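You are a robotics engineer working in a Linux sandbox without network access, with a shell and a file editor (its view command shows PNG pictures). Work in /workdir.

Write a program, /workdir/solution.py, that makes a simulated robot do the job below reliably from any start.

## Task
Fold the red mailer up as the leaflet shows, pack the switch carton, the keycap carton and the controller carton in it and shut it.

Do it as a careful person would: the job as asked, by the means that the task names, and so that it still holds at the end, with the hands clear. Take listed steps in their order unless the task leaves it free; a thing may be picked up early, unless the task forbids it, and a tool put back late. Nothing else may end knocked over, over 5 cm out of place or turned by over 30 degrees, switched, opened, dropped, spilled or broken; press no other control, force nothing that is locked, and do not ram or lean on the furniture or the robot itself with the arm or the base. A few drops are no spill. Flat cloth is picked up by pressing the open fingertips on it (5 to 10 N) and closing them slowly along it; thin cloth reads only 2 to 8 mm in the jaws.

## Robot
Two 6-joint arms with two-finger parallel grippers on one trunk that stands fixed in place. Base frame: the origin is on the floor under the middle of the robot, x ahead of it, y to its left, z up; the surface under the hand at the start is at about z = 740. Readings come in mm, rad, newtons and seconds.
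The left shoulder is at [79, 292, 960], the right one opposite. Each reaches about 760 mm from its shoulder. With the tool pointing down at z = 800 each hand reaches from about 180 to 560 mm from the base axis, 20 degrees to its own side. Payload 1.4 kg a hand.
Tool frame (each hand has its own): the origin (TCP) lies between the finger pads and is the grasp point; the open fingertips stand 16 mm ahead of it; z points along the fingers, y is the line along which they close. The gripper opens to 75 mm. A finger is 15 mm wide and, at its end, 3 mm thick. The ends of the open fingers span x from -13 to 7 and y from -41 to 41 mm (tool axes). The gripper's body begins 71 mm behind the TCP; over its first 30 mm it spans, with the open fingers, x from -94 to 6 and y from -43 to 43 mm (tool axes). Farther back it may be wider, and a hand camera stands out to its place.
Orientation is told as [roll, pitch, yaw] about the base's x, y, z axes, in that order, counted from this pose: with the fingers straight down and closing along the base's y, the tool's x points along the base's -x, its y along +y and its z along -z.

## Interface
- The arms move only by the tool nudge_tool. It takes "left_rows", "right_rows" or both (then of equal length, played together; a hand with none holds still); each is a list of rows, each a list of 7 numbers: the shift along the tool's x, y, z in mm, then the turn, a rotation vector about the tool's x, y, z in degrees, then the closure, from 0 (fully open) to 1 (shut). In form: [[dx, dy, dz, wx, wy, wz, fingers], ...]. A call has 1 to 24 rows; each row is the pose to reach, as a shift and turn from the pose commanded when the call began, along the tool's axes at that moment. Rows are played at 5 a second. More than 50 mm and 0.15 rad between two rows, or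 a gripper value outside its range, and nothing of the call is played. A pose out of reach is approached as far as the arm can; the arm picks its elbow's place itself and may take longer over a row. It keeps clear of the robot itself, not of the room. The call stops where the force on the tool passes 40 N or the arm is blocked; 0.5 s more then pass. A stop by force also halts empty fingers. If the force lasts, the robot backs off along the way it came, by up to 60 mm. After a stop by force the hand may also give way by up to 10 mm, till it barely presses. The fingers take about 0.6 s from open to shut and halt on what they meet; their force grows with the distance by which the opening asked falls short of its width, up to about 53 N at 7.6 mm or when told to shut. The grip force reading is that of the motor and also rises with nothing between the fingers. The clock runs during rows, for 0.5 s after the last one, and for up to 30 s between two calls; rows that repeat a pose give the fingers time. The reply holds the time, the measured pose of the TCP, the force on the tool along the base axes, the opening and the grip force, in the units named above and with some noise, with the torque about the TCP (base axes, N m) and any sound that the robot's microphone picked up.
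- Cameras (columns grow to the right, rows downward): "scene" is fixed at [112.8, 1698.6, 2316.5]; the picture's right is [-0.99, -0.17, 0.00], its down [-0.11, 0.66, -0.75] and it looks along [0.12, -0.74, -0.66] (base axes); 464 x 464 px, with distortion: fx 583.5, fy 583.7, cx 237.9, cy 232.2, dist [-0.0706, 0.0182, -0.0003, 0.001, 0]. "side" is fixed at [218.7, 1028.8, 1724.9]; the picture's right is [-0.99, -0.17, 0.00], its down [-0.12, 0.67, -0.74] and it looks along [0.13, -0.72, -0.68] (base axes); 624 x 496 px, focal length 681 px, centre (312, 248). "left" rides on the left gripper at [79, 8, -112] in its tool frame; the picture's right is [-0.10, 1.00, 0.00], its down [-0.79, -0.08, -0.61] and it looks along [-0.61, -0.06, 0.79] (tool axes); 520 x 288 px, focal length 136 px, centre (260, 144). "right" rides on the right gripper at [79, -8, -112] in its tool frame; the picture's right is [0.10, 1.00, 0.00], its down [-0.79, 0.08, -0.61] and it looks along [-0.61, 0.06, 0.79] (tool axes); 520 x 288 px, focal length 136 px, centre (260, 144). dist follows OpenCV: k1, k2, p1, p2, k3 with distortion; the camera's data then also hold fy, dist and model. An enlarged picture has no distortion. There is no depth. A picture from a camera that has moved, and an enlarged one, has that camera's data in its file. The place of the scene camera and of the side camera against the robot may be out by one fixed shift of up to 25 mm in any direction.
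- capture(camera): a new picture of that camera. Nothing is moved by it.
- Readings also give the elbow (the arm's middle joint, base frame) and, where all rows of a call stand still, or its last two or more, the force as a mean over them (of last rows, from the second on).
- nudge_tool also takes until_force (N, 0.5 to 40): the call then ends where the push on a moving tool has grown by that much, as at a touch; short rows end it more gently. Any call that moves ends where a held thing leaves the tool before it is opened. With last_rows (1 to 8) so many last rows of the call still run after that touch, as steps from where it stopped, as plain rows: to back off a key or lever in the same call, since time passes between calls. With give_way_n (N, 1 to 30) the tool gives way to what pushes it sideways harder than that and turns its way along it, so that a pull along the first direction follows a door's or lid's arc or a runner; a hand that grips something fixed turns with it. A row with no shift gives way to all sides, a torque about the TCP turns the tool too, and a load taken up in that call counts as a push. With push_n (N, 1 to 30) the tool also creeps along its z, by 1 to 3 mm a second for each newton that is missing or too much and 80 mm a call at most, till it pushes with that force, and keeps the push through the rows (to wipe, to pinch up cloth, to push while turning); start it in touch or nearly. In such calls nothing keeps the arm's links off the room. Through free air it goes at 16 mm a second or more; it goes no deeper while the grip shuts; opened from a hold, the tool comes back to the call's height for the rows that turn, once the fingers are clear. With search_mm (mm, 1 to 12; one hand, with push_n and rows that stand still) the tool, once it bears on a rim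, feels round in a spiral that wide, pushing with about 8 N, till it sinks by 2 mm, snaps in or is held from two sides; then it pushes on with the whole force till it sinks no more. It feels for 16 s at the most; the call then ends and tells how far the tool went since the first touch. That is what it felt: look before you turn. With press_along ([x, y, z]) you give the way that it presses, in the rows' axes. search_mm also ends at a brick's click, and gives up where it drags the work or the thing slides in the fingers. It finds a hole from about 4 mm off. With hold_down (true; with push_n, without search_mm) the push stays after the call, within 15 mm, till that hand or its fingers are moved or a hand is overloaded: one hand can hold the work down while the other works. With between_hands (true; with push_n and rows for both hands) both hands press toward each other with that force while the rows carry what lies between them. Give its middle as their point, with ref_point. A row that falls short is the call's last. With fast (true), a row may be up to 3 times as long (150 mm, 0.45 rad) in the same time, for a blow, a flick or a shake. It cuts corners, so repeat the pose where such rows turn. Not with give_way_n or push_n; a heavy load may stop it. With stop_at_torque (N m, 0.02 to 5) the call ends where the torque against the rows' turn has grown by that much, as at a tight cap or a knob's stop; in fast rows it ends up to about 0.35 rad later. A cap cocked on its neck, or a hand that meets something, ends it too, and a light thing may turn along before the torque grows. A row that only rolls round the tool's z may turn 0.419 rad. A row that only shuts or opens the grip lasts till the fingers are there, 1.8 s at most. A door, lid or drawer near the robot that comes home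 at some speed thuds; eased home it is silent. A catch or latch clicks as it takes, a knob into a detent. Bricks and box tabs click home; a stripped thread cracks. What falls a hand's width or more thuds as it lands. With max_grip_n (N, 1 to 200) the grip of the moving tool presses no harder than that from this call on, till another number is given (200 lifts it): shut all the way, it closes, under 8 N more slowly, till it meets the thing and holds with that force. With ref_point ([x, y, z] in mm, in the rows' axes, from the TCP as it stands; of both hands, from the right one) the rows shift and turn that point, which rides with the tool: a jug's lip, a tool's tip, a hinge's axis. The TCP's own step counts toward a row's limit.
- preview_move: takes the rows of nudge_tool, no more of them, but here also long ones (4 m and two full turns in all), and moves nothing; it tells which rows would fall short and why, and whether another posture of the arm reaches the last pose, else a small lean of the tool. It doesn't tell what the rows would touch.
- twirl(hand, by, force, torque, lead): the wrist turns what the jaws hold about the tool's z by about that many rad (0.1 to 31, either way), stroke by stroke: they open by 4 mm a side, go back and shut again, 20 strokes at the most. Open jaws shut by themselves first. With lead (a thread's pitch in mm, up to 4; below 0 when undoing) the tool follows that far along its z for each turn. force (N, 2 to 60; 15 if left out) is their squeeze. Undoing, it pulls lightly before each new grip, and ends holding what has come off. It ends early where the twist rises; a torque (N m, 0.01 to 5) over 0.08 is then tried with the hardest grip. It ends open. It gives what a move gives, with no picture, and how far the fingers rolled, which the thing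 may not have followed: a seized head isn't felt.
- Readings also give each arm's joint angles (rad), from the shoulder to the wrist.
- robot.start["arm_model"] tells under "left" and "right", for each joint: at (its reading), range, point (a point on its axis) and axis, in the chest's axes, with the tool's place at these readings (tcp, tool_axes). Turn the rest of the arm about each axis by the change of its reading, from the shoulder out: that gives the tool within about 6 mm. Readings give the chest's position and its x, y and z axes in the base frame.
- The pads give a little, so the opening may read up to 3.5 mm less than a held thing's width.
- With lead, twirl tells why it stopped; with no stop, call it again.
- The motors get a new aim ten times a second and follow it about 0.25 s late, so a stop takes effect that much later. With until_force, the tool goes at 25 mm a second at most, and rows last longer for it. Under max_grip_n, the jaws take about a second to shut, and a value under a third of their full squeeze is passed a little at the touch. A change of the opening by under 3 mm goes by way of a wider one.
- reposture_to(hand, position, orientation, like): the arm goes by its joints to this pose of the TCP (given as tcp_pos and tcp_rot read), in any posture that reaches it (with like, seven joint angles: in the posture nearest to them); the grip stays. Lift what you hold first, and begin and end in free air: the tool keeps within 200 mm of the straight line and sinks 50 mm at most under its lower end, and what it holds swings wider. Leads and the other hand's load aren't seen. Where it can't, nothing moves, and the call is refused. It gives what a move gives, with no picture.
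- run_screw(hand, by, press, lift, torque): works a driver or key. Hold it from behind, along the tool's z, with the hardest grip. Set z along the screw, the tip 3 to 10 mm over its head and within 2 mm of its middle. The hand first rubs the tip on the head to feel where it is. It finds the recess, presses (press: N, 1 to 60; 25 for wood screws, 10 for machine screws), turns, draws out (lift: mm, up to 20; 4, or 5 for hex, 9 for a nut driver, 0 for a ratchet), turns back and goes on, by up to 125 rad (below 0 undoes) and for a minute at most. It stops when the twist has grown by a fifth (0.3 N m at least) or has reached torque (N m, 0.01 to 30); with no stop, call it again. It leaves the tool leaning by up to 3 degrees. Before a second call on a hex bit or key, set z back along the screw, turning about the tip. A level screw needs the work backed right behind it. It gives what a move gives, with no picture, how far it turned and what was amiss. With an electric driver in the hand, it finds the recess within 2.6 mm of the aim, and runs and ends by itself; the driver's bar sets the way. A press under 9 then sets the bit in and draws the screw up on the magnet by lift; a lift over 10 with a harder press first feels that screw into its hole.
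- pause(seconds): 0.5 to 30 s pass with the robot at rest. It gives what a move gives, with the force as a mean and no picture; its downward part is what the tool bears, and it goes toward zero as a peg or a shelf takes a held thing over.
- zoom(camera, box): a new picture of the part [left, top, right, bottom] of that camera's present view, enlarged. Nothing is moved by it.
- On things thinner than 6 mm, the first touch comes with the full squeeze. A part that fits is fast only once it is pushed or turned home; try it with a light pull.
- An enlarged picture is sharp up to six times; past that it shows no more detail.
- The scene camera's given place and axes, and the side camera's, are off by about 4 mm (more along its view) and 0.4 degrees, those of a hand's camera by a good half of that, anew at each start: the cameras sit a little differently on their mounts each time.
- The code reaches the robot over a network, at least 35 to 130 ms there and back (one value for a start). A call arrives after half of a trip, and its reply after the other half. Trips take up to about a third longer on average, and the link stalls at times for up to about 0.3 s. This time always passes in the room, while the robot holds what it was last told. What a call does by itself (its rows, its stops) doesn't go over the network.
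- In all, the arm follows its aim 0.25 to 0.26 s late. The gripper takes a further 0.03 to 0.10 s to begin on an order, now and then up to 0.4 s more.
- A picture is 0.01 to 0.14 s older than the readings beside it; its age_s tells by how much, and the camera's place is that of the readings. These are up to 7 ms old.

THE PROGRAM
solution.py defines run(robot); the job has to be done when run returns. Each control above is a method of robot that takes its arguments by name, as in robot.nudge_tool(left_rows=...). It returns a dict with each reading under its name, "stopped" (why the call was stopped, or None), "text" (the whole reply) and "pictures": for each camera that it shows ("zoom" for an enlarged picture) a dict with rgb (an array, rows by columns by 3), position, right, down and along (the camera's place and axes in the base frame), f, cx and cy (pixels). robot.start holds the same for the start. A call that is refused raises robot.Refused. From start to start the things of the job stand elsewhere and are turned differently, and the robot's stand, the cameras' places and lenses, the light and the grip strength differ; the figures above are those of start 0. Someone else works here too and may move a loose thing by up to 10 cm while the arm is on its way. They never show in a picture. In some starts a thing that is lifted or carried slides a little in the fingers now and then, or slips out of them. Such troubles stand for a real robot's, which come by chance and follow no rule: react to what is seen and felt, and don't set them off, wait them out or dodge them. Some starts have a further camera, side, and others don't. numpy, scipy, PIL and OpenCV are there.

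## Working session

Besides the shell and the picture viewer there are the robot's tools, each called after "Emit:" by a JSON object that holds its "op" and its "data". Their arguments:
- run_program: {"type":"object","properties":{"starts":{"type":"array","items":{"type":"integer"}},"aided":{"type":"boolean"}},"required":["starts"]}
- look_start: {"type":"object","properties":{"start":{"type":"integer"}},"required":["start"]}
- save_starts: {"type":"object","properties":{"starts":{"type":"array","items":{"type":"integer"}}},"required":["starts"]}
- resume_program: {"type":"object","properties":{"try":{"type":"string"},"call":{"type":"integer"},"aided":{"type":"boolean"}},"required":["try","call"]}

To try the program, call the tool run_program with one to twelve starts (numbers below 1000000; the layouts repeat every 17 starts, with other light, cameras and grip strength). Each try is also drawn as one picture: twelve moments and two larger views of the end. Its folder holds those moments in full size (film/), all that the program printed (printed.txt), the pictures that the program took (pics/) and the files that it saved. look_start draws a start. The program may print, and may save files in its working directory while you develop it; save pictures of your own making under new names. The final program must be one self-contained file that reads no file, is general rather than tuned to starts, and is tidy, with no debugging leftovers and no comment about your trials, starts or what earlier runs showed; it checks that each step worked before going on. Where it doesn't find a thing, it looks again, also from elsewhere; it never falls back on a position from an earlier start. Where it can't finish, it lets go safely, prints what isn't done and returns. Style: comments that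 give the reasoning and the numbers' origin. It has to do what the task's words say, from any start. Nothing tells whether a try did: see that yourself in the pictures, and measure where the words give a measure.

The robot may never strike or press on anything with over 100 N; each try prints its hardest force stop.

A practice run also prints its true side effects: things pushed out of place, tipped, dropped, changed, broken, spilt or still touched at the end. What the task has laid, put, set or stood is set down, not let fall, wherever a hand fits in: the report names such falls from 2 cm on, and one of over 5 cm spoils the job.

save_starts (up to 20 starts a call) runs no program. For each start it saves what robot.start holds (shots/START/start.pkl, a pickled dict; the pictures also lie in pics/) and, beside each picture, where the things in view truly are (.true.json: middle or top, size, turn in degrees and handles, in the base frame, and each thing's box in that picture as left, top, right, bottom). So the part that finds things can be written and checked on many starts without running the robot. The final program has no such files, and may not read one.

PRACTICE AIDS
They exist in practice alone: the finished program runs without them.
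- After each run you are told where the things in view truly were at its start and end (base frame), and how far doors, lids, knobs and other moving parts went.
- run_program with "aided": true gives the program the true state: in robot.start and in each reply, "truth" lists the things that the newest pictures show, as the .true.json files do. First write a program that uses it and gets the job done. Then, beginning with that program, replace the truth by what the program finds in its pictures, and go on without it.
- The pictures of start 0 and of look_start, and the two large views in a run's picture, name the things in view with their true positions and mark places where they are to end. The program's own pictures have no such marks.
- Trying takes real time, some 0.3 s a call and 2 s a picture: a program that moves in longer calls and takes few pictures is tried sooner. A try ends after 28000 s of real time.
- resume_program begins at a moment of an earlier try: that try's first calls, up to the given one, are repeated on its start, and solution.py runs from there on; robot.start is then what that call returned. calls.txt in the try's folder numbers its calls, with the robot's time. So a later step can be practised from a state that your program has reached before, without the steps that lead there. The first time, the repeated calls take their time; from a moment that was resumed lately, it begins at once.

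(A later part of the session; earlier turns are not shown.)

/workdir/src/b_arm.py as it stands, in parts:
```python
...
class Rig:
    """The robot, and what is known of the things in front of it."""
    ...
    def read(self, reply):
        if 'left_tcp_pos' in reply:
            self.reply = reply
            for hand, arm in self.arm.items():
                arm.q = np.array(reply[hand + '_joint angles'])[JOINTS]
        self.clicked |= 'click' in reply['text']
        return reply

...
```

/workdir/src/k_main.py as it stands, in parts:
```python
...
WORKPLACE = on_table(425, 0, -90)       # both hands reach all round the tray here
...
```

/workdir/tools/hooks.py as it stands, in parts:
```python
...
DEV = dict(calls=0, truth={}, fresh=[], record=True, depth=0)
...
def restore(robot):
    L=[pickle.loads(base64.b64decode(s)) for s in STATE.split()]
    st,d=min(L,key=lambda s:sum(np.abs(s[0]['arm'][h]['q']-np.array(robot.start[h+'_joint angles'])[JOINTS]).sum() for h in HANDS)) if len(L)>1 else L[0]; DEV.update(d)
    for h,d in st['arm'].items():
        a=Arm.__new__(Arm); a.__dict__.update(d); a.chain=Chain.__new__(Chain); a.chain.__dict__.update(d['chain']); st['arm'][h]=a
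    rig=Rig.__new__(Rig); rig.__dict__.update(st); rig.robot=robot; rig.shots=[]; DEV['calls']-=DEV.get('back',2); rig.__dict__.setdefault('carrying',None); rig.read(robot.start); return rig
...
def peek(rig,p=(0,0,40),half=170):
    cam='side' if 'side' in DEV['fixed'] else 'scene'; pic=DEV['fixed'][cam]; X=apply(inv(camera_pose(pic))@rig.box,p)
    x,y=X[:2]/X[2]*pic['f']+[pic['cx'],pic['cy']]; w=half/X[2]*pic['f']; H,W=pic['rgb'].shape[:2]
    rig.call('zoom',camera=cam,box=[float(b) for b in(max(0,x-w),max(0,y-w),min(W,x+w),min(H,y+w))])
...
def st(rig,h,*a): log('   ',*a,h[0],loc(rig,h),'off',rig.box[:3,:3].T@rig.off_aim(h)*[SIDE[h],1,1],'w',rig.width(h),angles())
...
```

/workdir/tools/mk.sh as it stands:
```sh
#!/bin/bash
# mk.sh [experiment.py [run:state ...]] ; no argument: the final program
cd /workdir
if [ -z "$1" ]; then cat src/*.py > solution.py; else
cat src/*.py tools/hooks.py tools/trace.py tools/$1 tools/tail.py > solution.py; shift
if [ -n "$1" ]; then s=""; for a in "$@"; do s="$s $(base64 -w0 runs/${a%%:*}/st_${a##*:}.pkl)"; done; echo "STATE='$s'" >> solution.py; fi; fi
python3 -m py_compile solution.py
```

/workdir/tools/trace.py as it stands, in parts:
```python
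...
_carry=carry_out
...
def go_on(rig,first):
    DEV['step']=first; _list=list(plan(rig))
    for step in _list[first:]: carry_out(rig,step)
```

```bash
cd /workdir; cat src/h_tray.py src/i_pack.py
```

```text
# ------------------------------------------------------------------------------- folding the tray
# Measured on the card: a crease yields at about 190 N mm (front and back wall), 175 (lid), 163 (tuck),
# 110 (side wall) and 95 (wing). It goes to 140 degrees at most and springs back to about half of its
# farthest angle, so walls and ears are bent all the way and then rest at a little over 80 degrees.

FRONT_CREASE = crease('front')[0]
SETTLE = 4      # seconds for which a crease is held at its farthest


def pinching(panel, point, slant, out=0, **rest):
    """The fingers on both faces of a panel. They reach in from its side, slanted toward its crease;
    `out` draws them back along themselves."""
    return Way(apply(panel, np.add(point, (out * cos(slant), out * sin(slant), 0))),
               panel[:3, :3] @ rz(slant) @ held(90), **rest)


def lift_back(rig):
    """Raise the back wall from the table, with the lid as its lever.

    No finger fits under flat card, so the right one presses against the far edge of the lid's wing
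    and takes it up by friction. That lasts to 40 degrees and leaves the lid 8 degrees up, enough to
    get under it for two further passes. The left hand holds the blank down.
    """
    def push(back, turn, along, part, lift=None, reach=196):
        place = on_panel({'back': back, 'lid': np.interp(back, [0, 14, 25], [0, 10, 9])}, 'right wing', (103, reach, CARD))
        out = unit((place - crease('back')[0]) * [0, 1, 1])
        lift = np.interp(back, [0, 14, 25], [0, 2, 1.5]) if lift is None else lift
        # The wing's edge is slanted, so a part of the push goes sideways.
        return Way(place, turn, -along * (out + [0.3 * out[1], 0, 0]) + lift * np.cross([1, 0, 0], out), part)

    low, steep, upright = held(8, 18, -10), held(15, 10, -10), held(20)
    end, shank = np.array([6, 0, 13]), np.array([6, 0, 2])
    middle, flap = ((5, -20, CARD), held(30, 0, 90)), ((142, 15, CARD), held(35, -5))
    angle = rig.fold.get('back', 0)
    rig.move('right', Way((190, 170, 110), held(12, 15), gap=0))
    if angle < 28:
        behind = [Way((106, 215, 60), low, part=end), Way((105, 206, 9), low, part=end)]
        rig.move_both({'right': behind, 'left': pin(*middle, 18)})
        if angle < 6:
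            rig.move('right', Way((105, 203, CARD), low, (0, 0, -1), end),
                     *[Way((103, 196, CARD), low, force, end) for force in ((-0.5, -2, -1), (-1.2, -4.5, -1))],
                     *[push(back, held(8, max(18, back + 14), -10), 4.5, end)
                       for back in (0, 1, *range(2, 18, 2), 18, 21, 24, 27, 31, 35, 39)],
                     shifted(push(39, held(8, 45, -10), 0, end), (5, 15, 10)), *behind)
        rig.move('right', Way((103, 196, 19), low, (-1, -3, 0), shank),
                 *[push(back, low, 4, shank) for back in (10, 14, 18, 24, 30, 38, 46)],
                 *[push(back, steep, max(0, (78 - back) / 8), shank) for back in range(54, 95, 8)],
                 *[push(back, steep, 0, shank, 0, reach) for back, reach in ((80, 196), (65, 199), (50, 204), (27, 212))])
        angle = 35
        # The lid is about to swing over the base, so the left hand moves out to the side flap.
        rig.move('left', Way(np.add(middle[0], (0, 0, 37)), middle[1]), *land(*flap, 18, 37))
    else:
        rig.move_both({'right': [shifted(push(angle - 8, steep, 0, shank, 0, 210), (u, 0, 0)) for u in (60, 0)],
                       'left': pin(*flap, 18)})
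    rig.move('right', *[push(back, steep, np.interp(back, [60, 80], [2, 0]), shank, (back - angle + 8) / 42)
                        for back in np.linspace(angle - 8, 90, 8)],
             *[push(back, upright, 0, (6, 0, 15), reach=184) for back in (100, 110, 120, 130, 140, 144)])
    rig.wait(SETTLE)
    rig.move('right', *[push(back, upright, 0, (6, 0, 15), 0, 184) for back in (130, 115, 100, 85, 70, 60)])
    rig.move_both({'right': [Way((200, 110, 140), upright), Way((200, -20, 140), upright)], 'left': unpin(*flap)})
    rig.fold.update({'back': 81, 'right wing': 8})


def start_front(rig):
    """Lift the front wall's edge off the table: hold that wall down and tip the rest up by the lid."""
    start, lid = rig.fold['back'], rig.fold.get('lid', 0)

    def hold(tipped, back, pull=0, **rest):
        # The wing is taken a little bent, which keeps the wrist off its limit.
        panel = about(FRONT_CREASE, rx(tipped)) @ panel_poses({'back': back, 'lid': lid, 'right wing': 17})['right wing']
        return pinching(panel, (110, 170, CARD / 2), 30, force=pull * panel[:3, 1], part=ZERO, **rest)

    aside, wall = Way((230, 0, 160), held(25, 5, 60), gap=45), ((40, -72, CARD), held(35, 22, 90))
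    rig.move_both({'right': [aside, *[hold(0, start, out=out) for out in (70, 45, 20, 0, 0)]],
                   'left': [Way((100, -90, 70), wall[1]), *land(*wall, 15)]})
    rig.grip(['right'], 0, 25, 2)
    # The back crease is opened meanwhile, or the lid would come over the left hand.
    rig.move('right', *[hold(tipped, np.interp(tipped, [0, 55], [start, 55]), min(3, tipped / 4.3))
                        for tipped in (5, 13, 20, 30, 40, 48, 55)])
    rig.wait(SETTLE)
    rig.move('right', hold(45, 58, 2), hold(35, 61, 1), hold(25, 63))
    rig.move('left', *unpin(*wall)[:3], Way((120, -90, 90), wall[1]))
    rig.move('right', hold(12, 64), hold(0, 65), hold(0, 65))
    rig.grip(['right'], 45, rows=2)
    rig.move('right', hold(0, 65, out=30), hold(0, 65, out=60), aside)
    rig.fold.update(front=24, back=66)


def raise_front(rig):
    """Wedge a finger under the front wall and bend the wall inward, over the finger that holds the base."""
    start, base = rig.fold['front'], ((28, 22, CARD), held(22, 6, 90))

    def push(angle, moment=0, along=0):
        pitch = np.interp(angle, [35, 70, 95, 125], [28, 18, 20, 45])
        out, inward = rx(-angle) @ [0, -1, 0], rx(-angle) @ [0, 0, 1]
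        # While the finger's face (14 degrees off its axis) is steeper than the wall, it bears on the wall's edge.
        wedge = max(0, 104 - pitch - angle)
        tip = FRONT_CREASE + [27, 0, 0] + (58 - 14 * cos(wedge)) * out - (CARD / 2 + 14 * sin(wedge)) * inward
        return Way(tip, held(43, pitch, 90), moment / (58 if wedge > 2 else 43) * inward - along * out, (1, -2.2, 16))

    rig.move_both({'right': [shifted(push(start), shift) for shift in [(50, -20, 80)] * 10 + [(8, -16, 14), (0, -9, 0)]],
                   'left': pin(*base, 24)})
    angles = [*np.arange(start, 58, 10), *[angle for angle in (65, 75, 85, 95, 105, 117, 129, 141) if angle > start]]
    rig.move_both({'right': [push(angle, min(270, 9 * (angle - start)), np.interp(angle, [25, 55, 75], [2, 1.5, 0]))
                             for angle in angles],
                   'left': [Way(*base, (0, -3, -24), sole(base[1]))]})
    rig.wait(5 * SETTLE)
    rig.move_both({'right': [push(130, 200), push(115, 130), push(100, 60), push(85), push(72), Way((72, -100, 110), held(30, 15, 90))],
                   'left': [Way(*base, (0, 0, -20), sole(base[1]))] * 9 + unpin(*base)})
    rig.fold['front'] = 82


def behind_lid(rig, back, force=0, out=0):
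    """A finger behind the lid, next to its wing. The lid's crease gives 2.5 degrees for each newton."""
    place = on_panel({'back': back, 'lid': rig.fold.get('lid', 0) + 2.5 * force}, 'lid', (92 + out, 172, -2.5))
    return Way(place, rx(np.interp(back, [75, 110, 140], [-5, 12, 22])) @ held(62, 0, 90), rx(back) @ [0, 0, force])


def raise_back(rig):
    """Bend the back wall all the way inward once more: it was drawn outward while the front wall was lifted."""
    start, flap = rig.fold['back'], ((142, 5, CARD), held(35))
    rig.move_both({'right': [Way((230, 20, 130), held(45, 5, 60)), behind_lid(rig, start - 6, out=65), behind_lid(rig, start - 6)],
                   'left': pin(*flap, 18)})
    rig.move('right', *[behind_lid(rig, back, 2.6 * (back - start) / (140 - start)) for back in np.linspace(start, 142, 8)])
    rig.wait(SETTLE)
    rig.move('right', *[behind_lid(rig, back, max(0, (back - 82) / 25)) for back in (130, 115, 100, 85, 72)])
    rig.move_both({'right': [behind_lid(rig, 72, out=65), Way((230, 0, 150), held(25, 5, 50))], 'left': unpin(*flap)})
    rig.fold['back'] = 82


def fold_ears(rig, hand):
    """Turn the two ears of one side inward, each with a fingertip that goes round its crease."""
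    def push(end, angle, force=0, radius=34):
        normal = np.array([sin(angle), end * cos(angle), 0])
        place = np.array([90 + radius * cos(angle), end * (53 - radius * sin(angle)), 13]) + 5 * normal
        return Way(place, held(40, np.interp(angle, [40, 120], [0, 18]) * (end > 0), -62), -force * normal)

    base, turn = ((25, 12, CARD), held(25, 17, 90)), held(40, 0, -62)
    holding = pin(*base, 19)
    for name, end in ((f'{hand} back ear', 1), (f'{hand} front ear', -1)):
        if rig.fold.get(name, 0) < 74:
            rig.move_both({hand: [Way((185, 40 * end, 90), turn), Way((160, 70 * end, 35), turn), push(end, -18, radius=38)],
                           OTHER[hand]: holding})
            holding = holding[-1:]
            rig.move(hand, *[push(end, angle, 2.2) for angle in (10, 30, 50, 70, 90, 110, 125, 141)])
            rig.wait(SETTLE)
            rig.move(hand, push(end, 125, 1.4), push(end, 105, 0.6), push(end, 85), push(end, 60), Way((150, 25 * end, 30), turn))
            rig.fold[name] = 80
    rig.move_both({hand: [Way((185, -30, 100), turn)], OTHER[hand]: unpin(*base)})


def side_stands(rig, hand):
    return rig.fold.get(f'{hand} outer', 0) > 82


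def on_side(rig, hand, above=0, press=0, gap=None, tipped=0):
    """The fingers astride a side of the tray, be it two ears or a finished wall, with their tips on the card.
    The pitch keeps their back off the lid. `tipped` turns the tray about that side's crease."""
    tip = about(np.array([93.0, 0, 0]), ry(tipped))
    place = 89.8 if side_stands(rig, hand) else 94, 13, CARD + above
    return Way(apply(tip, place), tip[:3, :3] @ held(0, 38), (0, 0, -press), (6, 0, 16), gap)


def hold_side(rig, hand):
    """Take the tray by one side, so that the other hand can work on the opposite one.

    A side wall closes only if front and back stand at 83 degrees or more; else the ears' corners are in
    its way. The front wall is nudged up to where it can rest. The back wall cannot rest that steeply,
    so it is held at 86 degrees while its ear is clamped; at 89 the lid's wing would catch the flap.
    """
    def before_front(angle, force=0):
        out, inward = rx(-angle) @ [0, -1, 0], rx(-angle) @ [0, 0, 1]
        return Way(FRONT_CREASE + [50, 0, 0] + 44 * out - CARD / 2 * inward, held(35, 20, 90), force * inward, (1, -2.2, 16))

    on, other = partial(on_side, rig, hand), OTHER[hand]
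    rig.move(hand, shifted(on(85, gap=30), (25, -30, 0)), *[on(above) for above in (65, 13, 7, 3.5)], on(0, 2), on(0, 18))
    if side_stands(rig, hand):
        rig.grip([hand], 0, 40)
        return
    aside, in_front = Way((240, 20, 110), held(50, 5, 80)), shifted(before_front(55), (110, -25, 60))
    rig.move(other, in_front, shifted(before_front(55), (20, -10, 10)),
             *[before_front(*step) for step in ((58, 0), (75, 0.5), (85, 1.2), (90, 1.5), (90, 1.5), (84, 0.6), (76, 0), (62, 0))],
             in_front, aside, behind_lid(rig, 60, out=65),
             *[behind_lid(rig, *step) for step in ((60, 0), (72, 0.3), (80, 0.5), (86, 0.6), (86, 0.6))])
    rig.grip([hand], 0, 40)
    rig.move(other, behind_lid(rig, 74), behind_lid(rig, 74, out=65), aside)


FLAP_V, FLAP_TURN = -8, held(55, 26)


def under_flap(angle, force=2):
    """A finger on the outer wall's part of a side flap."""
    out, inward = ry(-angle) @ [1, 0, 0], ry(-angle) @ [0, 0, 1]
    return Way([93, FLAP_V, CARD / 2] + 44 * out - 3.5 * inward, FLAP_TURN, force * (inward - 0.35 * out))


def raise_flap(rig, hand):
    """Stand a side flap up. To get a finger under it, the other hand tips the tray by 8 degrees."""
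    def at(u, z, force=ZERO):
        return Way((u, FLAP_V, z), FLAP_TURN, force)

    other = OTHER[hand]
    rig.move_both({hand: [at(255, 80), at(245, 15), at(245, 15)], other: [on_side(rig, other, 0, 6, tipped=8)]})
    rig.move(hand, at(195, 9))
    # Leaning 2 degrees the other way, that hand then keeps the whole base down.
    rig.move_both({hand: [at(190, 20)], other: [on_side(rig, other, 0, 10), on_side(rig, other, 0, 18, tipped=-2)]})
    rig.move(hand, at(180, 30, (-0.7, 0, 0.5)), at(155, 36, (-1, 0, 0.3)), *map(under_flap, (50, 65, 80, 88)))


def roll_side(rig, hand):
    """Raise one side flap, roll it over the ears and press it down inside till its tabs click."""
    def straddle(upper, lower, force):
        """One finger bends the inner wall, the other one keeps the outer wall up (90 N mm) against that."""
        upper, lower = (np.array([u, FLAP_V, z]) for u, z in (upper, lower))
        span = upper - lower
        gap, keep = np.linalg.norm(span), max(0, (90 + np.cross(upper - [93, 0, CARD / 2], force)[1]) / lower[2])
        return Way(upper, held(np.degrees(np.arctan2(span[2], -span[0])), 26), force, (1, gap / 2, 16), gap,
                   [((-keep, 0, 0), (1, -gap / 2, 16))])

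    def rolled(angle, low):
        top = np.array([np.interp(angle, [0, 90], [93, 86]), 0, np.interp(angle, [0, 90], [66, 60])])
        out, inward = ry(-angle) @ [0, 0, 1], ry(-angle) @ [-1, 0, 0]
        return straddle((top + 42 * out - np.interp(angle, [45, 150], [3.5, 1.5]) * inward)[::2], (95, low), 2.6 * inward)

    other = OTHER[hand]
    hold_side(rig, other)
    raise_flap(rig, hand)
    rig.move(hand, straddle((96, 102), (130, 50), (-1, 0, 0)), straddle((80, 101), (113, 48), (-1.5, 0, -0.5)),
             *[rolled(*step) for step in ((45, 42), (70, 42), (90, 42), (110, 40), (130, 32))])
    # The fingers end astride the double wall and squeeze it. Leaning inward, they shear the inner wall down.
    astride, rig.clicked = Way((89.6, FLAP_V + 6, 14), held(0, 26)), False
    rig.move(hand, rolled(150, 25), *[shifted(astride, (-10, 0, 0), (-1, 0, -1))._replace(gap=32)] * 2)
    rig.move(hand, shifted(astride, (-6, 0, 0))._replace(gap=0), *[astride] * 3, max_grip_n=40)
    for grip, lean, down in ((5, -5, 0), (5, -5, 12), (20, -6, 24), (20, -10, 24)):
        if not rig.clicked:
            rig.move(hand, Way(astride.place, held(lean, 26), (0, 0, -down)), max_grip_n=grip)
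    rig.move(hand, astride, astride._replace(gap=26), shifted(astride, (0, -28, 66)), Way((130, -50, 110), held(10, 20)))
    rig.move(other, on_side(rig, other, 0, 2), on_side(rig, other, 2, gap=26), on_side(rig, other, 65),
             shifted(on_side(rig, other, 85), (25, -30, 0)), max_grip_n=200)
    rig.fold.update({f'{hand} {name}': angle for name, angle in
                     (('outer', 90), ('top', 81), ('inner', 99), ('front ear', 90), ('back ear', 90))}, front=84, back=86)


# ----------------------------------------------------------------------------------------- packing
# Where across the tray each carton goes. The thick fingers fit between the side walls only within
# 40 mm of the middle, or within 55 mm if they lean 12 degrees toward it. The last carton needs a gap
# of 48 mm for itself and the fingers; this leaves it 62, and 14 mm on each side for the wings.

BERTHS = {'switch': -51, 'keycap': 50, 'controller': -1}
PACKING_PITCH = 25      # keeps the fingers' back off the lid and their front off the front wall


def pack(rig, name):
    """Set a carton down in the tray, lengthwise, and clear of where the tuck and the wings will come."""
    hand = pick(rig, name, [PACKING_PITCH]).hand
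    berth = BERTHS[name] * SIDE[hand]
    lean = -12 * round(berth / 50)

    def over(u, above, v=5, lean=lean):
        return shifted(grip_on(PACKING_PITCH, lean, above), (u, v, 0))

    rig.move(hand, over(180, LOW, -20, 0))
    check_held(rig)
    rig.move(hand, over(150, HIGH, -20, 0), over(berth, HIGH, -10), over(berth, HIGH - 6), over(berth, HIGH - 6))
    check_held(rig)
    rig.move(hand, *[over(berth, above) for above in (50, 30, 15, 6, CARD, CARD)])
    if rig.off_aim(hand)[2] > 7:
        raise Trouble(f'the {name} carton caught on something')
    rig.grip([hand], rig.width(hand) + 7)
    del rig.cartons[name]
    rig.carrying = None
    rig.move(hand, over(berth, 30), over(berth, 70), over(berth, 85, -25), over(150, 95, -25, 0))


def in_tray(rig, name):
    """Whether a good part of a carton's top is seen between the walls."""
    width, length, height = SIZES[name]
    u, v = np.meshgrid(np.arange(-84, 85, 2.0), np.arange(-48, 49, 2.0))
    points = apply(rig.box, np.dstack([u, v, np.full_like(u, CARD + height)]))
    beside = apply(rig.box, np.dstack([u + 130 * np.sign(u), v, 0 * u]))
    seen = False
    for shot in rig.shots:
        bare = shot.at(shot.background, beside) > 0.9
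        if bare.sum() > 100:
            table = np.log(np.median(shot.at(shot.rgb, beside)[bare], 0) + 3)
            seen = seen | (shot.at(carton_pixels(shot, name, table)[0], points) > 0.5)
    seen = cv2.morphologyEx(np.atleast_2d(seen).astype('u1'), cv2.MORPH_OPEN, np.ones((5, 5), 'u1'))
    return 4 * seen.sum() > 0.3 * width * length
```

```bash
cd /workdir; cat src/j_lid.py src/k_main.py; for f in hooks trace x4 full tail; do echo "### $f"; cat tools/$f.py; done; cat tools/lg.sh; grep "= st" runs/080_start0/log.txt
```

```text
# -------------------------------------------------------------------------------- shutting the lid
# `ajar` is the lid's angle over the tray. Tuck and wings spring back to about 50 degrees, so each of
# them has to be held while it goes in: the wings first, as they meet the walls first.

BESIDE_WING = Way((200, 10, 160), held(35, 0, 60), gap=45)


def ajar_of(rig):
    return 180 - rig.fold['back'] - rig.fold.get('lid', 0)


def on_wing(fold, wing, down=0, **rest):
    panel = panel_poses({**fold, 'right wing': wing})['right wing']
    return pinching(panel, (113, 172, CARD / 2), 28, force=(0, 0, -down), **rest)


def fold_tuck(rig):
    """Take the tuck from its side and turn it square, while the left hand steadies the lid by its wing."""
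    lid, tuck, wing = (rig.fold.get(name, 0) for name in ('lid', 'tuck', 'left wing'))

    def bent(angle, give=0):
        return {**rig.fold, 'tuck': angle, 'lid': lid - give}

    def on_tuck(fold, pull=0, **rest):
        return pinching(panel_poses(fold)['tuck'], (57, 234, CARD / 2), 22, force=(0, pull, 0), **rest)

    rig.move_both({'right': [Way((200, 20, 190), held(40, 0, 60), gap=45), *[on_tuck(bent(tuck), out=out) for out in (75, 35, 0)]],
                   'left': [BESIDE_WING, *[on_wing(rig.fold, wing, out=out) for out in (55, 25, 0)]]})
    rig.grip(HANDS, 0, 40)
    # The lid is drawn back a little meanwhile, so that its own crease does not take a set.
    up = [bent(angle, 6 * (angle / 93) ** 2) for angle in np.linspace(tuck, 93, 7)[1:]]
    rig.move_both({'right': [on_tuck(fold, min(1, fold['tuck'] / 20)) for fold in up],
                   'left': [on_wing(fold, wing, 3) for fold in up]}, in_step=True)
    rig.wait(2)
    down = bent(72, 3), bent(52)
    rig.move_both({'right': [on_tuck(fold) for fold in down], 'left': [on_wing(fold, wing, 3) for fold in down]}, in_step=True)
    rig.move_both({'right': [on_tuck(bent(52), out=out, gap=22) for out in (0, 35, 75)],
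                   'left': [on_wing(rig.fold, wing, out=out, gap=22) for out in (0, 25, 55)]}, max_grip_n=200)
    rig.fold['tuck'] = 50


def fold_wings(rig):
    """Take both wings by their tips and turn them square. A mere push would bend the lid instead."""
    wings = {hand: rig.fold.get(f'{hand} wing', 0) for hand in HANDS}
    rig.move_both({hand: [BESIDE_WING, *[on_wing(rig.fold, wings[hand], out=out) for out in (55, 25, 0)]] for hand in HANDS})
    rig.grip(HANDS, 0, 35)
    rig.move_both({hand: [on_wing(rig.fold, angle, 2) for angle in (*np.linspace(wings[hand], 91, 6)[1:], 70, 50)]
                   for hand in HANDS}, in_step=True)
    rig.mirror(*[on_wing(rig.fold, 50, out=out, gap=22) for out in (0, 25, 55)], max_grip_n=200)
    rig.fold.update({'left wing': 49, 'right wing': 49})


def lead_wings_in(rig):
    """Press both wings inward with a fingertip each and draw the lid down between the two.

    The wings reach the side walls at 70 degrees. Each presses back with 4 N, which gives twice the
    friction that it takes to bend the lid. At 42 degrees they are deep enough to hold it there.
    """
    start, leaning = ajar_of(rig), rig.fold['back']

    def against(ajar, wing, force=0, down=0, off=0):
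        back = np.interp(ajar, [75, 97], [90, leaning])
        panel = panel_poses({'back': back, 'lid': 180 - ajar - back, 'right wing': wing})['right wing']
        return Way(apply(panel, (106, 176, 0)) + [off, 0, off / 3], FLAP_TURN, force * panel[:3, 2] - [0, 0, down], (1, 2.2, 16), 0)

    def bending(wing):
        return [*[against(start, wing, off=off) for off in (70, 25, 8)],
                *[against(*step) for step in np.linspace((start, wing, 0.5), (79, 98, 4), 5)]]

    rig.move_both({hand: bending(rig.fold[f'{hand} wing']) for hand in HANDS}, in_step=True)
    rig.mirror(*[against(*step) for step in np.linspace((75, 99, 4, 0.8), (42, 104, 4, 1.3), 7)])
    rig.mirror(against(42, 94, 2.5, 0.6), against(42, 88), against(42, 88, off=25), against(42, 88, off=70))
    rig.fold.update({'back': 90, 'lid': 46, 'left wing': 88, 'right wing': 88})


def squeezing(ajar, tuck, moment, above=0):
    """The open fingers astride the tuck's crease. Closing them folds the tuck under the lid; together
    they put `moment` on the lid's own crease."""
    on_tuck, on_lid = np.interp(tuck, [55, 118], [40, 33]), np.interp(tuck, [50, 110], [25, 31])
    poses, edge = panel_poses({'back': 90, 'lid': 90 - ajar, 'tuck': tuck}), PANELS['tuck'].at[1]
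    far, near = apply(poses['lid'], (5, edge - on_lid, 0)), apply(poses['tuck'], (5, edge + on_tuck, 0))
    span, depth = far - near, edge - PANELS['lid'].at[1]
    tuck_force = 163 * np.clip((tuck - 52) / 41, 0, 1) / on_tuck
    lid_force = max(0, moment - tuck_force * (on_tuck + depth * cos(tuck))) / (depth - on_lid)
    turn = rx(np.degrees(np.arctan2(span[2], span[1]))) @ held(np.interp(tuck / 2 - ajar, [-30, 10], [58, 40]), 0, 90)
    return Way((far + near) / 2 + [0, 0, above], turn, -tuck_force * rx(tuck - ajar)[:, 2] - lid_force * rx(-ajar)[:, 2],
               (4, 0, 16), np.linalg.norm(span))


def on_lid(ajar, pitch, gap, force, above=0):
    """The far finger alone on the lid."""
    return Way(on_panel({'back': 90, 'lid': 90 - ajar}, 'lid', (5, 178.6, 0)) + [0, 0, above], rx(pitch) @ held(40, 0, 90),
               rx(-ajar) @ [0, 0, -force], (4, -gap / 2, 16), gap)


def shut_lid(rig):
    """Fold the tuck under, lower it behind the front wall and press the lid home."""
    start, tuck, wall = ajar_of(rig), rig.fold['tuck'], (WALL_TOP, held(22, 12))
    rig.move_both({'left': [shifted(squeezing(start, tuck, 0), (110, -20, 60)), squeezing(start, tuck, 0, 35)],
                   'right': [Way((140, -25, 115), wall[1]), *land(*wall, 20)]})
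    rig.move('left', squeezing(start, tuck, 0, 10), squeezing(start, tuck, 60, 2),
             *[squeezing(*step, 170) for step in np.linspace((start, tuck, ), (42, 114), 6)[1:]])
    # From 100 degrees on, the tuck's edge passes inside the front wall; it does so with the lid at 29.
    rig.move('left', *[squeezing(*step, 260) for step in ((38, 114), (34, 114), (30, 114), (26, 114), (22, 112))])
    rig.move('left', *[on_lid(*step) for step in ((21, 20, 48, 4), (19, 5, 60, 5), (10, 3, 60, 7), (0, 0, 60, 8), (-2, 0, 60, 9))])
    rig.wait(SETTLE)
    rig.move('left', *[on_lid(0, 0, 60, 0, above) for above in (0, 15, 50)])
    rig.move('right', *unpin(*wall))
    rig.fold.update(back=90, lid=90, tuck=88)


# ---------------------------------------------------------------------------------------- the job

# `done` tells from the last look whether the step is needed; `ranges` bounds the creases that it moves;
# `place` is where the mailer has to lie for it.
Step = namedtuple('Step', 'title done act ranges place', defaults=(None,))
TRIES = 4
WORKPLACE = on_table(425, 0, -90)       # both hands reach all round the tray here


def recover(rig):
    if rig.carrying:
        put_back(rig)
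    withdraw(rig)


def lies_at(rig, goal, shift, turn):
    return np.linalg.norm((rig.box - goal)[:2, 3]) < shift and abs(wrapped(yaw_of(rig.box) - yaw_of(goal))) < turn


def carry_out(rig, step, tries=TRIES):
    """Repeat a step till its result is seen."""
    for _ in range(tries):
        if step.done():
            return
        if step.place is not None and not lies_at(rig, step.place, 16, 6):
            carry_out(rig, Step('bring the mailer to its place', partial(lies_at, rig, step.place, 10, 4),
                                partial(drag, rig, step.place), {}), 14)
        try:
            step.act()
        except Trouble as trouble:
            print(f'While trying to {step.title}: {trouble}')
            recover(rig)
        look(rig, step.ranges)
    if not step.done():
        raise Trouble(f'could not {step.title}')


def plan(rig):
    """The steps in the leaflet's order, each with its test."""
    def past(least, *names):
        return lambda: all(rig.fold.get(name, 0) >= least for name in names)

    lid = {'back': (0, 96), 'lid': (-8, 16), 'right wing': (0, 24)}
    walls = {'front': (48, 96), 'back': (48, 96), 'lid': (-8, 8)}
    flaps = {'tuck': (0, 96), 'left wing': (0, 96), 'right wing': (0, 96)}
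    for name in SIZES:
        yield Step(f'put the {name} carton aside', partial(parked, rig, name), partial(park, rig, name), {})
    # The flat lid reaches far, so the blank lies as near as the table's edge allows: it has lain that near before.
    nearest = apply(rig.box, RIM)[:, 0].min()
    yield Step('lift the back wall', past(55, 'back'), partial(lift_back, rig), lid,
               on_table(np.clip(nearest + 55, 290, 370), -20, -90))
    yield Step('lift the front wall', past(14, 'front'), partial(start_front, rig), {**lid, 'front': (0, 40)}, WORKPLACE)
    yield Step('raise the front wall', past(62, 'front'), partial(raise_front, rig), {**walls, 'front': (0, 96)}, WORKPLACE)
    yield Step('raise the back wall', past(76, 'back'), partial(raise_back, rig), walls, WORKPLACE)
    for hand in ('right', 'left'):
        ears = f'{hand} front ear', f'{hand} back ear'
        yield Step(f'fold the {hand} ears in', past(74, *ears), partial(fold_ears, rig, hand),
                   {**walls, **dict.fromkeys(ears, (0, 96))}, WORKPLACE)
    for hand in ('right', 'left'):
        yield Step(f'roll the {hand} side wall', partial(side_stands, rig, hand), partial(roll_side, rig, hand),
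                   {**walls, **{f'{hand} {name}': (0, 104) for name in ('outer', 'top', 'inner')}}, WORKPLACE)
    for name in BERTHS:
        yield Step(f'pack the {name} carton', partial(in_tray, rig, name), partial(pack, rig, name), {}, WORKPLACE)
    yield Step('fold the tuck', past(40, 'tuck'), partial(fold_tuck, rig), {**flaps, 'lid': (-8, 16)}, WORKPLACE)
    wings = 'left wing', 'right wing'
    yield Step('fold the wings', past(36, *wings), partial(fold_wings, rig), flaps, WORKPLACE)
    yield Step('lead the wings in', lambda: past(78, *wings)() and ajar_of(rig) < 58, partial(lead_wings_in, rig),
               {'lid': (0, 96), **flaps}, WORKPLACE)
    yield Step('shut the lid', lambda: past(78, 'tuck', *wings)() and ajar_of(rig) < 7, partial(shut_lid, rig),
               {'lid': (0, 96), **flaps}, WORKPLACE)


def get_bearings(rig):
    for _ in range(TRIES):
        try:
            calibrate(rig)
            survey(rig, SIZES)
            return
        except Trouble as trouble:
            print(f'While looking round: {trouble}')
    raise Trouble('the things were not found')


def run(robot):
    rig, steps = Rig(robot), None
    try:
        get_bearings(rig)
        steps = list(plan(rig))
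        while steps:
            carry_out(rig, steps[0])
            steps.pop(0)
        print('The mailer is folded, packed and shut.')
    except Trouble as trouble:
        print(f'Stopped: {trouble}. Not done:', '; '.join(step.title for step in steps) if steps else 'the whole job')
        with suppress(Trouble):
            recover(rig)
### hooks


# ======================================================================== development hooks
import base64, pickle, traceback, time, functools
DEV = dict(calls=0, truth={}, fresh=[], record=True, depth=0)
def log(*a):
    with open('log.txt','a') as f: print(*[np.round(x,1).tolist() if isinstance(x,np.ndarray) else (round(float(x),2) if isinstance(x,float) else x) for x in a],file=f)
def rec(**k):
    with open('rec.pkl','ab') as f: pickle.dump(k,f)
LONG={'front wall':'front','back wall':'back','tuck flap':'tuck'}
for _w in HANDS:
    for _a,_b in(('outer wall','outer'),('wall top','top'),('inner wall','inner'),('front ear','front ear'),('back ear','back ear'),('lid wing','wing')): LONG[_w+' '+_a]=_w+' '+_b
def short(n): return n if ' ' not in n else ''.join(w[0] for w in n.split())
def true_fold(): return {LONG.get(k,k):e['now'] for k,e in DEV['truth'].items() if 'now' in e}
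def angles(fresh=True):
    m=DEV['truth'].get('red mailer')
    if m is None: return ''
    return ' '.join('%s=%.0f'%(short(LONG.get(k,k)),e['now']) for k,e in sorted(DEV['truth'].items()) if 'now' in e and abs(e['now'])>.5 and (k in DEV['fresh'] or not fresh))+' | %d %d y%d t%s'%(*m['centre'][:2],m['yaw'],m.get('tilt'))
_read=Rig.read
def read(s,r):
    for e in r.get('truth',[]): DEV['truth'][e['name'].replace('red mailer ','')]=e
    if 'truth' in r: DEV['fresh']=[e['name'].replace('red mailer ','') for e in r['truth']]
    return _read(s,r)
Rig.read=read
_call=Rig.call
def call(s,control,**k):
    DEV['calls']+=1; r=_call(s,control,**k)
    if control not in('capture','zoom'):
        DEV['moved']=DEV['calls']
        extra=[l for l in r['text'].split('\n') if l and not l.startswith(('left_','right_','chest','t:','stops so far')) and 'joints allow' not in l]
        if r['stopped'] or extra: log('  !! call',DEV['calls'],r['stopped'],extra)
        if control=='nudge_tool': rec(kind='move',call=DEV['calls'],r={k:v for k,v in r.items() if k not in('pictures','text')},true={h:a.true_pose() for h,a in s.arm.items()},box=s.box)
    else: DEV['pic']=r['pictures'][k['camera'] if control=='capture' else 'zoom']
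    return r
Rig.call=call
_shot=Rig.shot
def shot(s,hand,box=None):
    o=_shot(s,hand,box)
    if DEV['record']: rec(kind='shot',call=DEV['calls'],hand=hand,pic=dict(DEV['pic']),camera=o.camera,q=s.arm[hand].q,box=s.box,fold=dict(s.fold),truth=dict(DEV['truth']),fresh=DEV['fresh'],tag=DEV.get('tag'),cartons=dict(s.cartons))
    return o
Rig.shot=shot
def save(rig,name):
    st={k:v for k,v in rig.__dict__.items() if k not in('robot','reply','shots')}
    st['arm']={h:{k:(v.__dict__ if k=='chain' else v) for k,v in a.__dict__.items()} for h,a in rig.arm.items()}
    pickle.dump((st,{k:DEV[k] for k in('calls','truth','fixed','step') if k in DEV}),open('st_%s.pkl'%name,'wb')); log('   = st',name,'call',DEV.get('moved'))
def restore(robot):
    L=[pickle.loads(base64.b64decode(s)) for s in STATE.split()]
    st,d=min(L,key=lambda s:sum(np.abs(s[0]['arm'][h]['q']-np.array(robot.start[h+'_joint angles'])[JOINTS]).sum() for h in HANDS)) if len(L)>1 else L[0]; DEV.update(d)
    for h,d in st['arm'].items():
        a=Arm.__new__(Arm); a.__dict__.update(d); a.chain=Chain.__new__(Chain); a.chain.__dict__.update(d['chain']); st['arm'][h]=a
    rig=Rig.__new__(Rig); rig.__dict__.update(st); rig.robot=robot; rig.shots=[]; DEV['calls']-=DEV.get('back',2); rig.__dict__.setdefault('carrying',None); rig.read(robot.start); return rig
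_init=Rig.__init__
def init(s,robot):
    DEV['fixed']={c:{**p,'rgb':np.zeros(p['rgb'].shape[:2]+(0,))} for c,p in robot.start['pictures'].items() if c not in HANDS}; _init(s,robot)
Rig.__init__=init
def peek(rig,p=(0,0,40),half=170):
    cam='side' if 'side' in DEV['fixed'] else 'scene'; pic=DEV['fixed'][cam]; X=apply(inv(camera_pose(pic))@rig.box,p)
    x,y=X[:2]/X[2]*pic['f']+[pic['cx'],pic['cy']]; w=half/X[2]*pic['f']; H,W=pic['rgb'].shape[:2]
    rig.call('zoom',camera=cam,box=[float(b) for b in(max(0,x-w),max(0,y-w),min(W,x+w),min(H,y+w))])
def loc(rig,h): return apply(inv(rig.box),rig.arm[h].tip())*[SIDE[h],1,1]
def st(rig,h,*a): log('   ',*a,h[0],loc(rig,h),'off',rig.box[:3,:3].T@rig.off_aim(h)*[SIDE[h],1,1],'w',rig.width(h),angles())
def overlay(shot,box,fold):
    im=np.ascontiguousarray(shot.rgb[...,::-1].astype('u1')); im=cv2.resize(im,None,fx=2,fy=2,interpolation=cv2.INTER_CUBIC)
    for T,p in zip(seen_faces(inv(shot.camera)@box,fold),PANELS.values()):
        X=apply(T,p.outline)
        if X[:,2].min()>10: cv2.polylines(im,[np.round((shot.pixel(X)*2+.5)*16).astype('i4')],True,(0,255,0),1,cv2.LINE_AA,4)
    return im
def traced(name,after=None):
    f=globals()[name]
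    @functools.wraps(f)
    def g(rig,*a,**k):
        t=rig.reply['t']; c=DEV['calls']; old=DEV.get('tag'); DEV['tag']=name; txt=' '.join(str(x) for x in a if isinstance(x,(str,int,float)))
        try: r=f(rig,*a,**k)
        except Trouble as e: log('XX',name,txt,'call',DEV['calls'],repr(e)[:150]); raise
        finally: DEV['tag']=old
        extra=after(rig,r,*a) if after else ''
        log('%s %s c%d t%.0f'%(name,txt,DEV['calls'],rig.reply['t']),extra or ''); return r
    globals()[name]=g
### trace
def true_box():
    m=DEV['truth'].get('red mailer'); return None if m is None else on_table(*m['centre'][:2],m['yaw'])
def box_err(rig):
    B=true_box(); return '' if B is None else 'err %.0f %.0f %.1f'%(*(rig.box-B)[:2,3],wrapped(yaw_of(rig.box)-yaw_of(B)))
_solve=solve_errors
def solve_errors(rig,views):
    o=_solve(rig,views)
    if o[2].max()>4: log('  solve',len(views),o[2])
    return o
_centre=centre_camera
def centre_camera(rig,hand):
    o=_centre(rig,hand)
    if not o: log('  centre failed',hand)
    return o
_blank=view_blank
def view_blank(rig,hand):
    o=_blank(rig,hand)
    if o is None: log('  no blank',hand,DEV['calls'])
    return o
_fit=fit_mailer
def fit_mailer(*a):
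    o=_fit(*a); DEV.setdefault('wrong',[]).append(round(float(o[0]),3)); return o
def looked(rig,r,ranges):
    T=true_fold(); w=DEV.pop('wrong',None); fresh={LONG.get(k,k) for k in DEV['fresh']}
    s=' '.join('%s=%.0f%s'%(short(k),rig.fold.get(k,0),'/%.0f%s'%(T[k],'' if k in fresh else '?') if k in T else '') for k in PANELS if k in ranges and (abs(rig.fold.get(k,0))>3 or abs(T.get(k,0))>3) or abs(rig.fold.get(k,0)-T.get(k,rig.fold.get(k,0)))>7)
    return '%s @%.0f %.0f %.0f %s | %s'%(w,*rig.box[:2,3],yaw_of(rig.box),box_err(rig),s)
def carton_err(rig,name):
    e=DEV['truth'].get(name+' carton')
    if e is None or name not in rig.cartons: return ''
    c=rig.cartons[name]; return '%s %.0f %.0f (%.0f %.0f %.0f)'%(name[0],*c[:2,3],*(c[:2,3]-e['centre'][:2]),(yaw_of(c)+90-e['yaw']+90)%180-90)
def packed_at(rig,name):
    e=DEV['truth'].get(name+' carton'); B=true_box()
    return '' if e is None else '%s uvz %s yaw %.0f tilt %s'%(name,apply(inv(B),e['centre']).round(),wrapped(2*(e['yaw']-yaw_of(B)-90))/2,e.get('tilt'))
traced('calibrate',lambda rig,r:box_err(rig))
traced('look',looked)
traced('survey',lambda rig,r,names:' '.join(carton_err(rig,n) for n in names))
traced('pick',lambda rig,r,name,*a:'p%d w%.1f %s'%(r.pitch,rig.width(r.hand),carton_err(rig,name)))
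for _n in('park','drag','lift_back','start_front','raise_front','raise_back','fold_ears','fold_tuck','fold_wings','lead_wings_in','shut_lid','withdraw','put_back','pack'): traced(_n)
traced('roll_side',lambda rig,r,h:'click' if rig.clicked else '')
_in_tray=in_tray
def in_tray(rig,name):
    o=_in_tray(rig,name)
    if o or name not in rig.cartons: log('  in_tray',o,packed_at(rig,name))
    return o
_carry=carry_out
def carry_out(rig,step,*a):
    c=DEV['calls']; _carry(rig,step,*a)
    if not a:
        DEV['step']=DEV.get('step',0)+1
        if DEV['calls']>c: save(rig,str(DEV['step']))
        if DEV['step']==DEV.get('until'): raise SystemError('until')
def go_on(rig,first):
    DEV['step']=first; _list=list(plan(rig))
    for step in _list[first:]: carry_out(rig,step)
### x4
_carry.__defaults__=(1,)
def run(robot):
    rig=restore(robot); DEV['until']=11
    go_on(rig,DEV['step'])
### full

### tail

_run=run
def run(robot):
    t0=time.time()
    try: _run(robot)
    except Exception as e: log('EXC',repr(e)[:200],[(f.name,f.lineno) for f in traceback.extract_tb(e.__traceback__)])
    log('real time',time.time()-t0,'cpu',time.process_time())
#!/bin/bash
# lg.sh run [from-step]
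D=/workdir/runs/$1; [ -d $D ] || D="$D*"; for d in $D; do echo "#### $(basename $d)"; awk -v s="${2:-0}" 's==0||f{print} $0~"= st "s" "{f=1}' $d/log.txt | grep -v "^park\|^drag  c\|real time\|^withdraw\|^put_back\|!! call [0-9]* stopped" | sed 's/ the commanded pose is now the measured one//; s/None \[//; s/Trouble(//; s/ (the readings are from.*//; s/the force on the tool passed its limit at//; s/ err [-0-9. ]*|//; s/ [lr][ti]=[0-9/?-]*//g; s/ t[0-9]* / /' | awk '/^   = st/{printf " [st%s]",$3; next} /^look/{sub(/^look +/,""); printf " > %s",$0; next} /heard/{printf " <%s %s>",$3,$5; next} {printf "\n%s",$0}' | tr -d "']" | cut -c1-${W:-200}; echo; done
   = st 1 call 41
   = st 2 call 52
   = st 3 call 69
   = st 4 call 90
   = st 5 call 114
   = st 6 call 132
   = st 7 call 144
   = st 8 call 161
   = st 9 call 178
   = st 10 call 205
   = st 11 call 227
   = st 12 call 239
   = st 13 call 253
   = st 14 call 321
   = st 15 call 328
```

```bash
cd /workdir; tools/lg.sh 080_start0 11; tail -30 runs/080_start0/log.txt | cut -c1-250; ls runs/080_start0; tail -12 runs/080_start0/calls.txt; nproc; free -g
```

```text
#### 080_start0

pick switch c232 p25 w37.6 s 480 378 (-14 6 1)
pack switch c238  > c241 [0.016 @432 2 -89
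  in_tray True switch uvz [-37.  -1.  12. yaw -1 tilt 0 [st12
pick controller c246 p25 w31.1 c 372 -377 (2 5 1)
pack controller c252  > c255 [0.013 @433 13 -91
  in_tray True controller uvz [ 1. -4. 11. yaw 1 tilt 0 [st13
pick keycap c260 p25 w39.2 k 480 -374 (-3 5 0)
XX pack keycap call 263 the keycap carton caught on something) > c276 [0.011 @436 17 -91 > c282 [0.019 @420 -5 -88
pick keycap c287 p25 w39.3 k 480 -376 (-2 3 1)
XX pack keycap call 290 the keycap carton caught on something) > c303 [0.014 @427 1 -88
pick keycap c308 p25 w39.1 k 480 -377 (-3 5 1)
pack keycap c314  > c321 [0.097, 0.06 @427 1 -88
  in_tray True keycap uvz [39.  2. 11. yaw -1 tilt 0 [st14
fold_tuck  c327  > c330 [0.023 @428 -1 -88 tuck=49/50? rw=3/4 [st15
XX shut_lid  call 347 stopped in row 9 (left hand): the held thing left the tool;) > c356 [0.008 @368 9 -86 lid=11/10? tuck=77/76? lw=47/50 rw=27/52 > c366 [0.064, 0.047 @472 -8 -87 rw=27/52 > c372 [0
XX drag  call 390 a pose is out of reach) > c399 [0.044 @596 12 -92 rw=27/52
XX drag  call 399 a pose is out of reach) > c408 [0.044 @596 11 -92 rw=27/52
XX drag  call 408 a pose is out of reach) > c417 [0.046 @595 11 -92 back=83/91? rw=27/52
XX drag  call 417 a pose is out of reach) > c426 [0.046 @595 10 -92 back=83/91? rw=27/52
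XX drag  call 426 a pose is out of reach) > c435 [0.045 @595 11 -92 back=83/91? rw=27/52
XX drag  call 435 a pose is out of reach) > c444 [0.045 @595 10 -92 back=84/91? rw=27/52
XX drag  call 444 a pose is out of reach) > c453 [0.044 @595 11 -92 back=83/91? rw=27/52
XX drag  call 453 a pose is out of reach) > c462 [0.045 @595 10 -92 back=83/91? rw=27/52
XX drag  call 462 a pose is out of reach) > c471 [0.046 @595 10 -92 back=84/91? rw=27/52

look  c390 t755 [0.036] @598 11 -92 err -6 10 0.4 | lid=3/10? lt=81/94 li=99/85 rt=69/94 ri=99/85 rw=27/52
XX drag  call 390 Trouble('a pose is out of reach')
withdraw  c396 t764 
look  c399 t765 [0.044] @596 12 -92 err -8 11 -0.2 | lt=81/94 li=99/85 rt=69/94 ri=99/85 rw=27/52
XX drag  call 399 Trouble('a pose is out of reach')
withdraw  c405 t774 
look  c408 t775 [0.044] @596 11 -92 err -8 10 -0.3 | lt=81/94 li=99/85 rt=69/94 ri=99/85 rw=27/52
XX drag  call 408 Trouble('a pose is out of reach')
withdraw  c414 t784 
look  c417 t784 [0.046] @595 11 -92 err -9 10 -0.1 | back=83/91? lt=81/94 li=99/85 rt=69/94 ri=99/85 rw=27/52
XX drag  call 417 Trouble('a pose is out of reach')
withdraw  c423 t793 
look  c426 t794 [0.046] @595 10 -92 err -9 9 -0.4 | back=83/91? lt=81/94 li=99/85 rt=69/94 ri=99/85 rw=27/52
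XX drag  call 426 Trouble('a pose is out of reach')
withdraw  c432 t803 
look  c435 t804 [0.045] @595 11 -92 err -9 10 -0.4 | back=83/91? lt=81/94 li=99/85 rt=69/94 ri=99/85 rw=27/52
XX drag  call 435 Trouble('a pose is out of reach')
withdraw  c441 t813 
look  c444 t814 [0.045] @595 10 -92 err -9 9 -0.3 | back=84/91? lt=81/94 li=99/85 rt=69/94 ri=99/85 rw=27/52
XX drag  call 444 Trouble('a pose is out of reach')
withdraw  c450 t822 
look  c453 t823 [0.044] @595 11 -92 err -9 10 -0.2 | back=83/91? lt=81/94 li=99/85 rt=69/94 ri=99/85 rw=27/52
XX drag  call 453 Trouble('a pose is out of reach')
withdraw  c459 t832 
look  c462 t833 [0.045] @595 10 -92 err -9 9 0.2 | back=83/91? lt=81/94 li=99/85 rt=69/94 ri=99/85 rw=27/52
XX drag  call 462 Trouble('a pose is out of reach')
withdraw  c468 t842 
look  c471 t843 [0.046] @595 10 -92 err -9 9 0.1 | back=84/91? lt=81/94 li=99/85 rt=69/94 ri=99/85 rw=27/52
withdraw  c477 t852 
real time 1766.28 cpu 69.91
calls.txt
film
film.png
log.txt
pics
printed.txt
rec.pkl
solution.py
st_1.pkl
st_10.pkl
st_11.pkl
st_12.pkl
st_13.pkl
st_14.pkl
st_15.pkl
st_2.pkl
st_3.pkl
st_4.pkl
st_5.pkl
st_6.pkl
st_7.pkl
st_8.pkl
st_9.pkl
466 838.9 s nudge_tool
467 840.5 s nudge_tool
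468 841.9 s nudge_tool
469 842.9 s nudge_tool
470 842.9 s capture
471 843.0 s capture
472 845.0 s nudge_tool
473 846.3 s nudge_tool
474 847.6 s nudge_tool
475 848.8 s nudge_tool
476 850.4 s nudge_tool
477 851.8 s nudge_tool
2
               total        used        free      shared  buff/cache   available
Mem:               3           0           3           0           0           3
Swap:              0           0           0
```

```bash
cd /workdir; python3 - <<'E'
import sys; sys.path.insert(0,'tools')
import re
p='src/j_lid.py'; s=open(p).read(); s=s.replace('(start, tuck, )','(start, tuck)'); open(p,'w').write(s)
p='src/k_main.py'; s=open(p).read()
s=s.replace("partial(fold_wings, rig), flaps, WORKPLACE)","partial(fold_wings, rig), flaps)")
s=s.replace("""               {'lid': (0, 96), **flaps}, WORKPLACE)""","""               {'lid': (0, 96), **flaps})""")
open(p,'w').write(s)
E
cat > tools/x5.py <<'E'
_play=Rig.play
def play(s,paths,**o):
    try: _play(s,paths,**o)
    finally:
        if DEV.get('tag') in DEV.get('watch',()):
            peek(s,(0,10,70),150)
            for h in paths: st(s,h,DEV['calls'])
Rig.play=play
_full=run
def run(robot):
    if robot.start['t']<1:
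        DEV['watch']=('lead_wings_in','shut_lid'); return _full(robot)
    _carry.__defaults__=(1,)
    rig=restore(robot); DEV['until']=18; DEV['watch']=('fold_wings','lead_wings_in','shut_lid')
    go_on(rig,DEV['step'])
E
tools/mk.sh x5.py 080_start0:15; cat tools/ed.py
```

```text
def sub(f,*pairs):
    f='/workdir/src/'+f if not f.startswith('/') else f
    s=open(f).read()
    for a,b in zip(pairs[::2],pairs[1::2]):
        assert s.count(a)==1,(f,a,s.count(a)); s=s.replace(a,b)
    open(f,'w').write(s)
def block(f,start,end,new):
    f='/workdir/src/'+f if not f.startswith('/') else f
    s=open(f).read(); i=s.index(start); j=s.index(end,i) if end else len(s)
    open(f,'w').write(s[:i]+new+s[j:])
```

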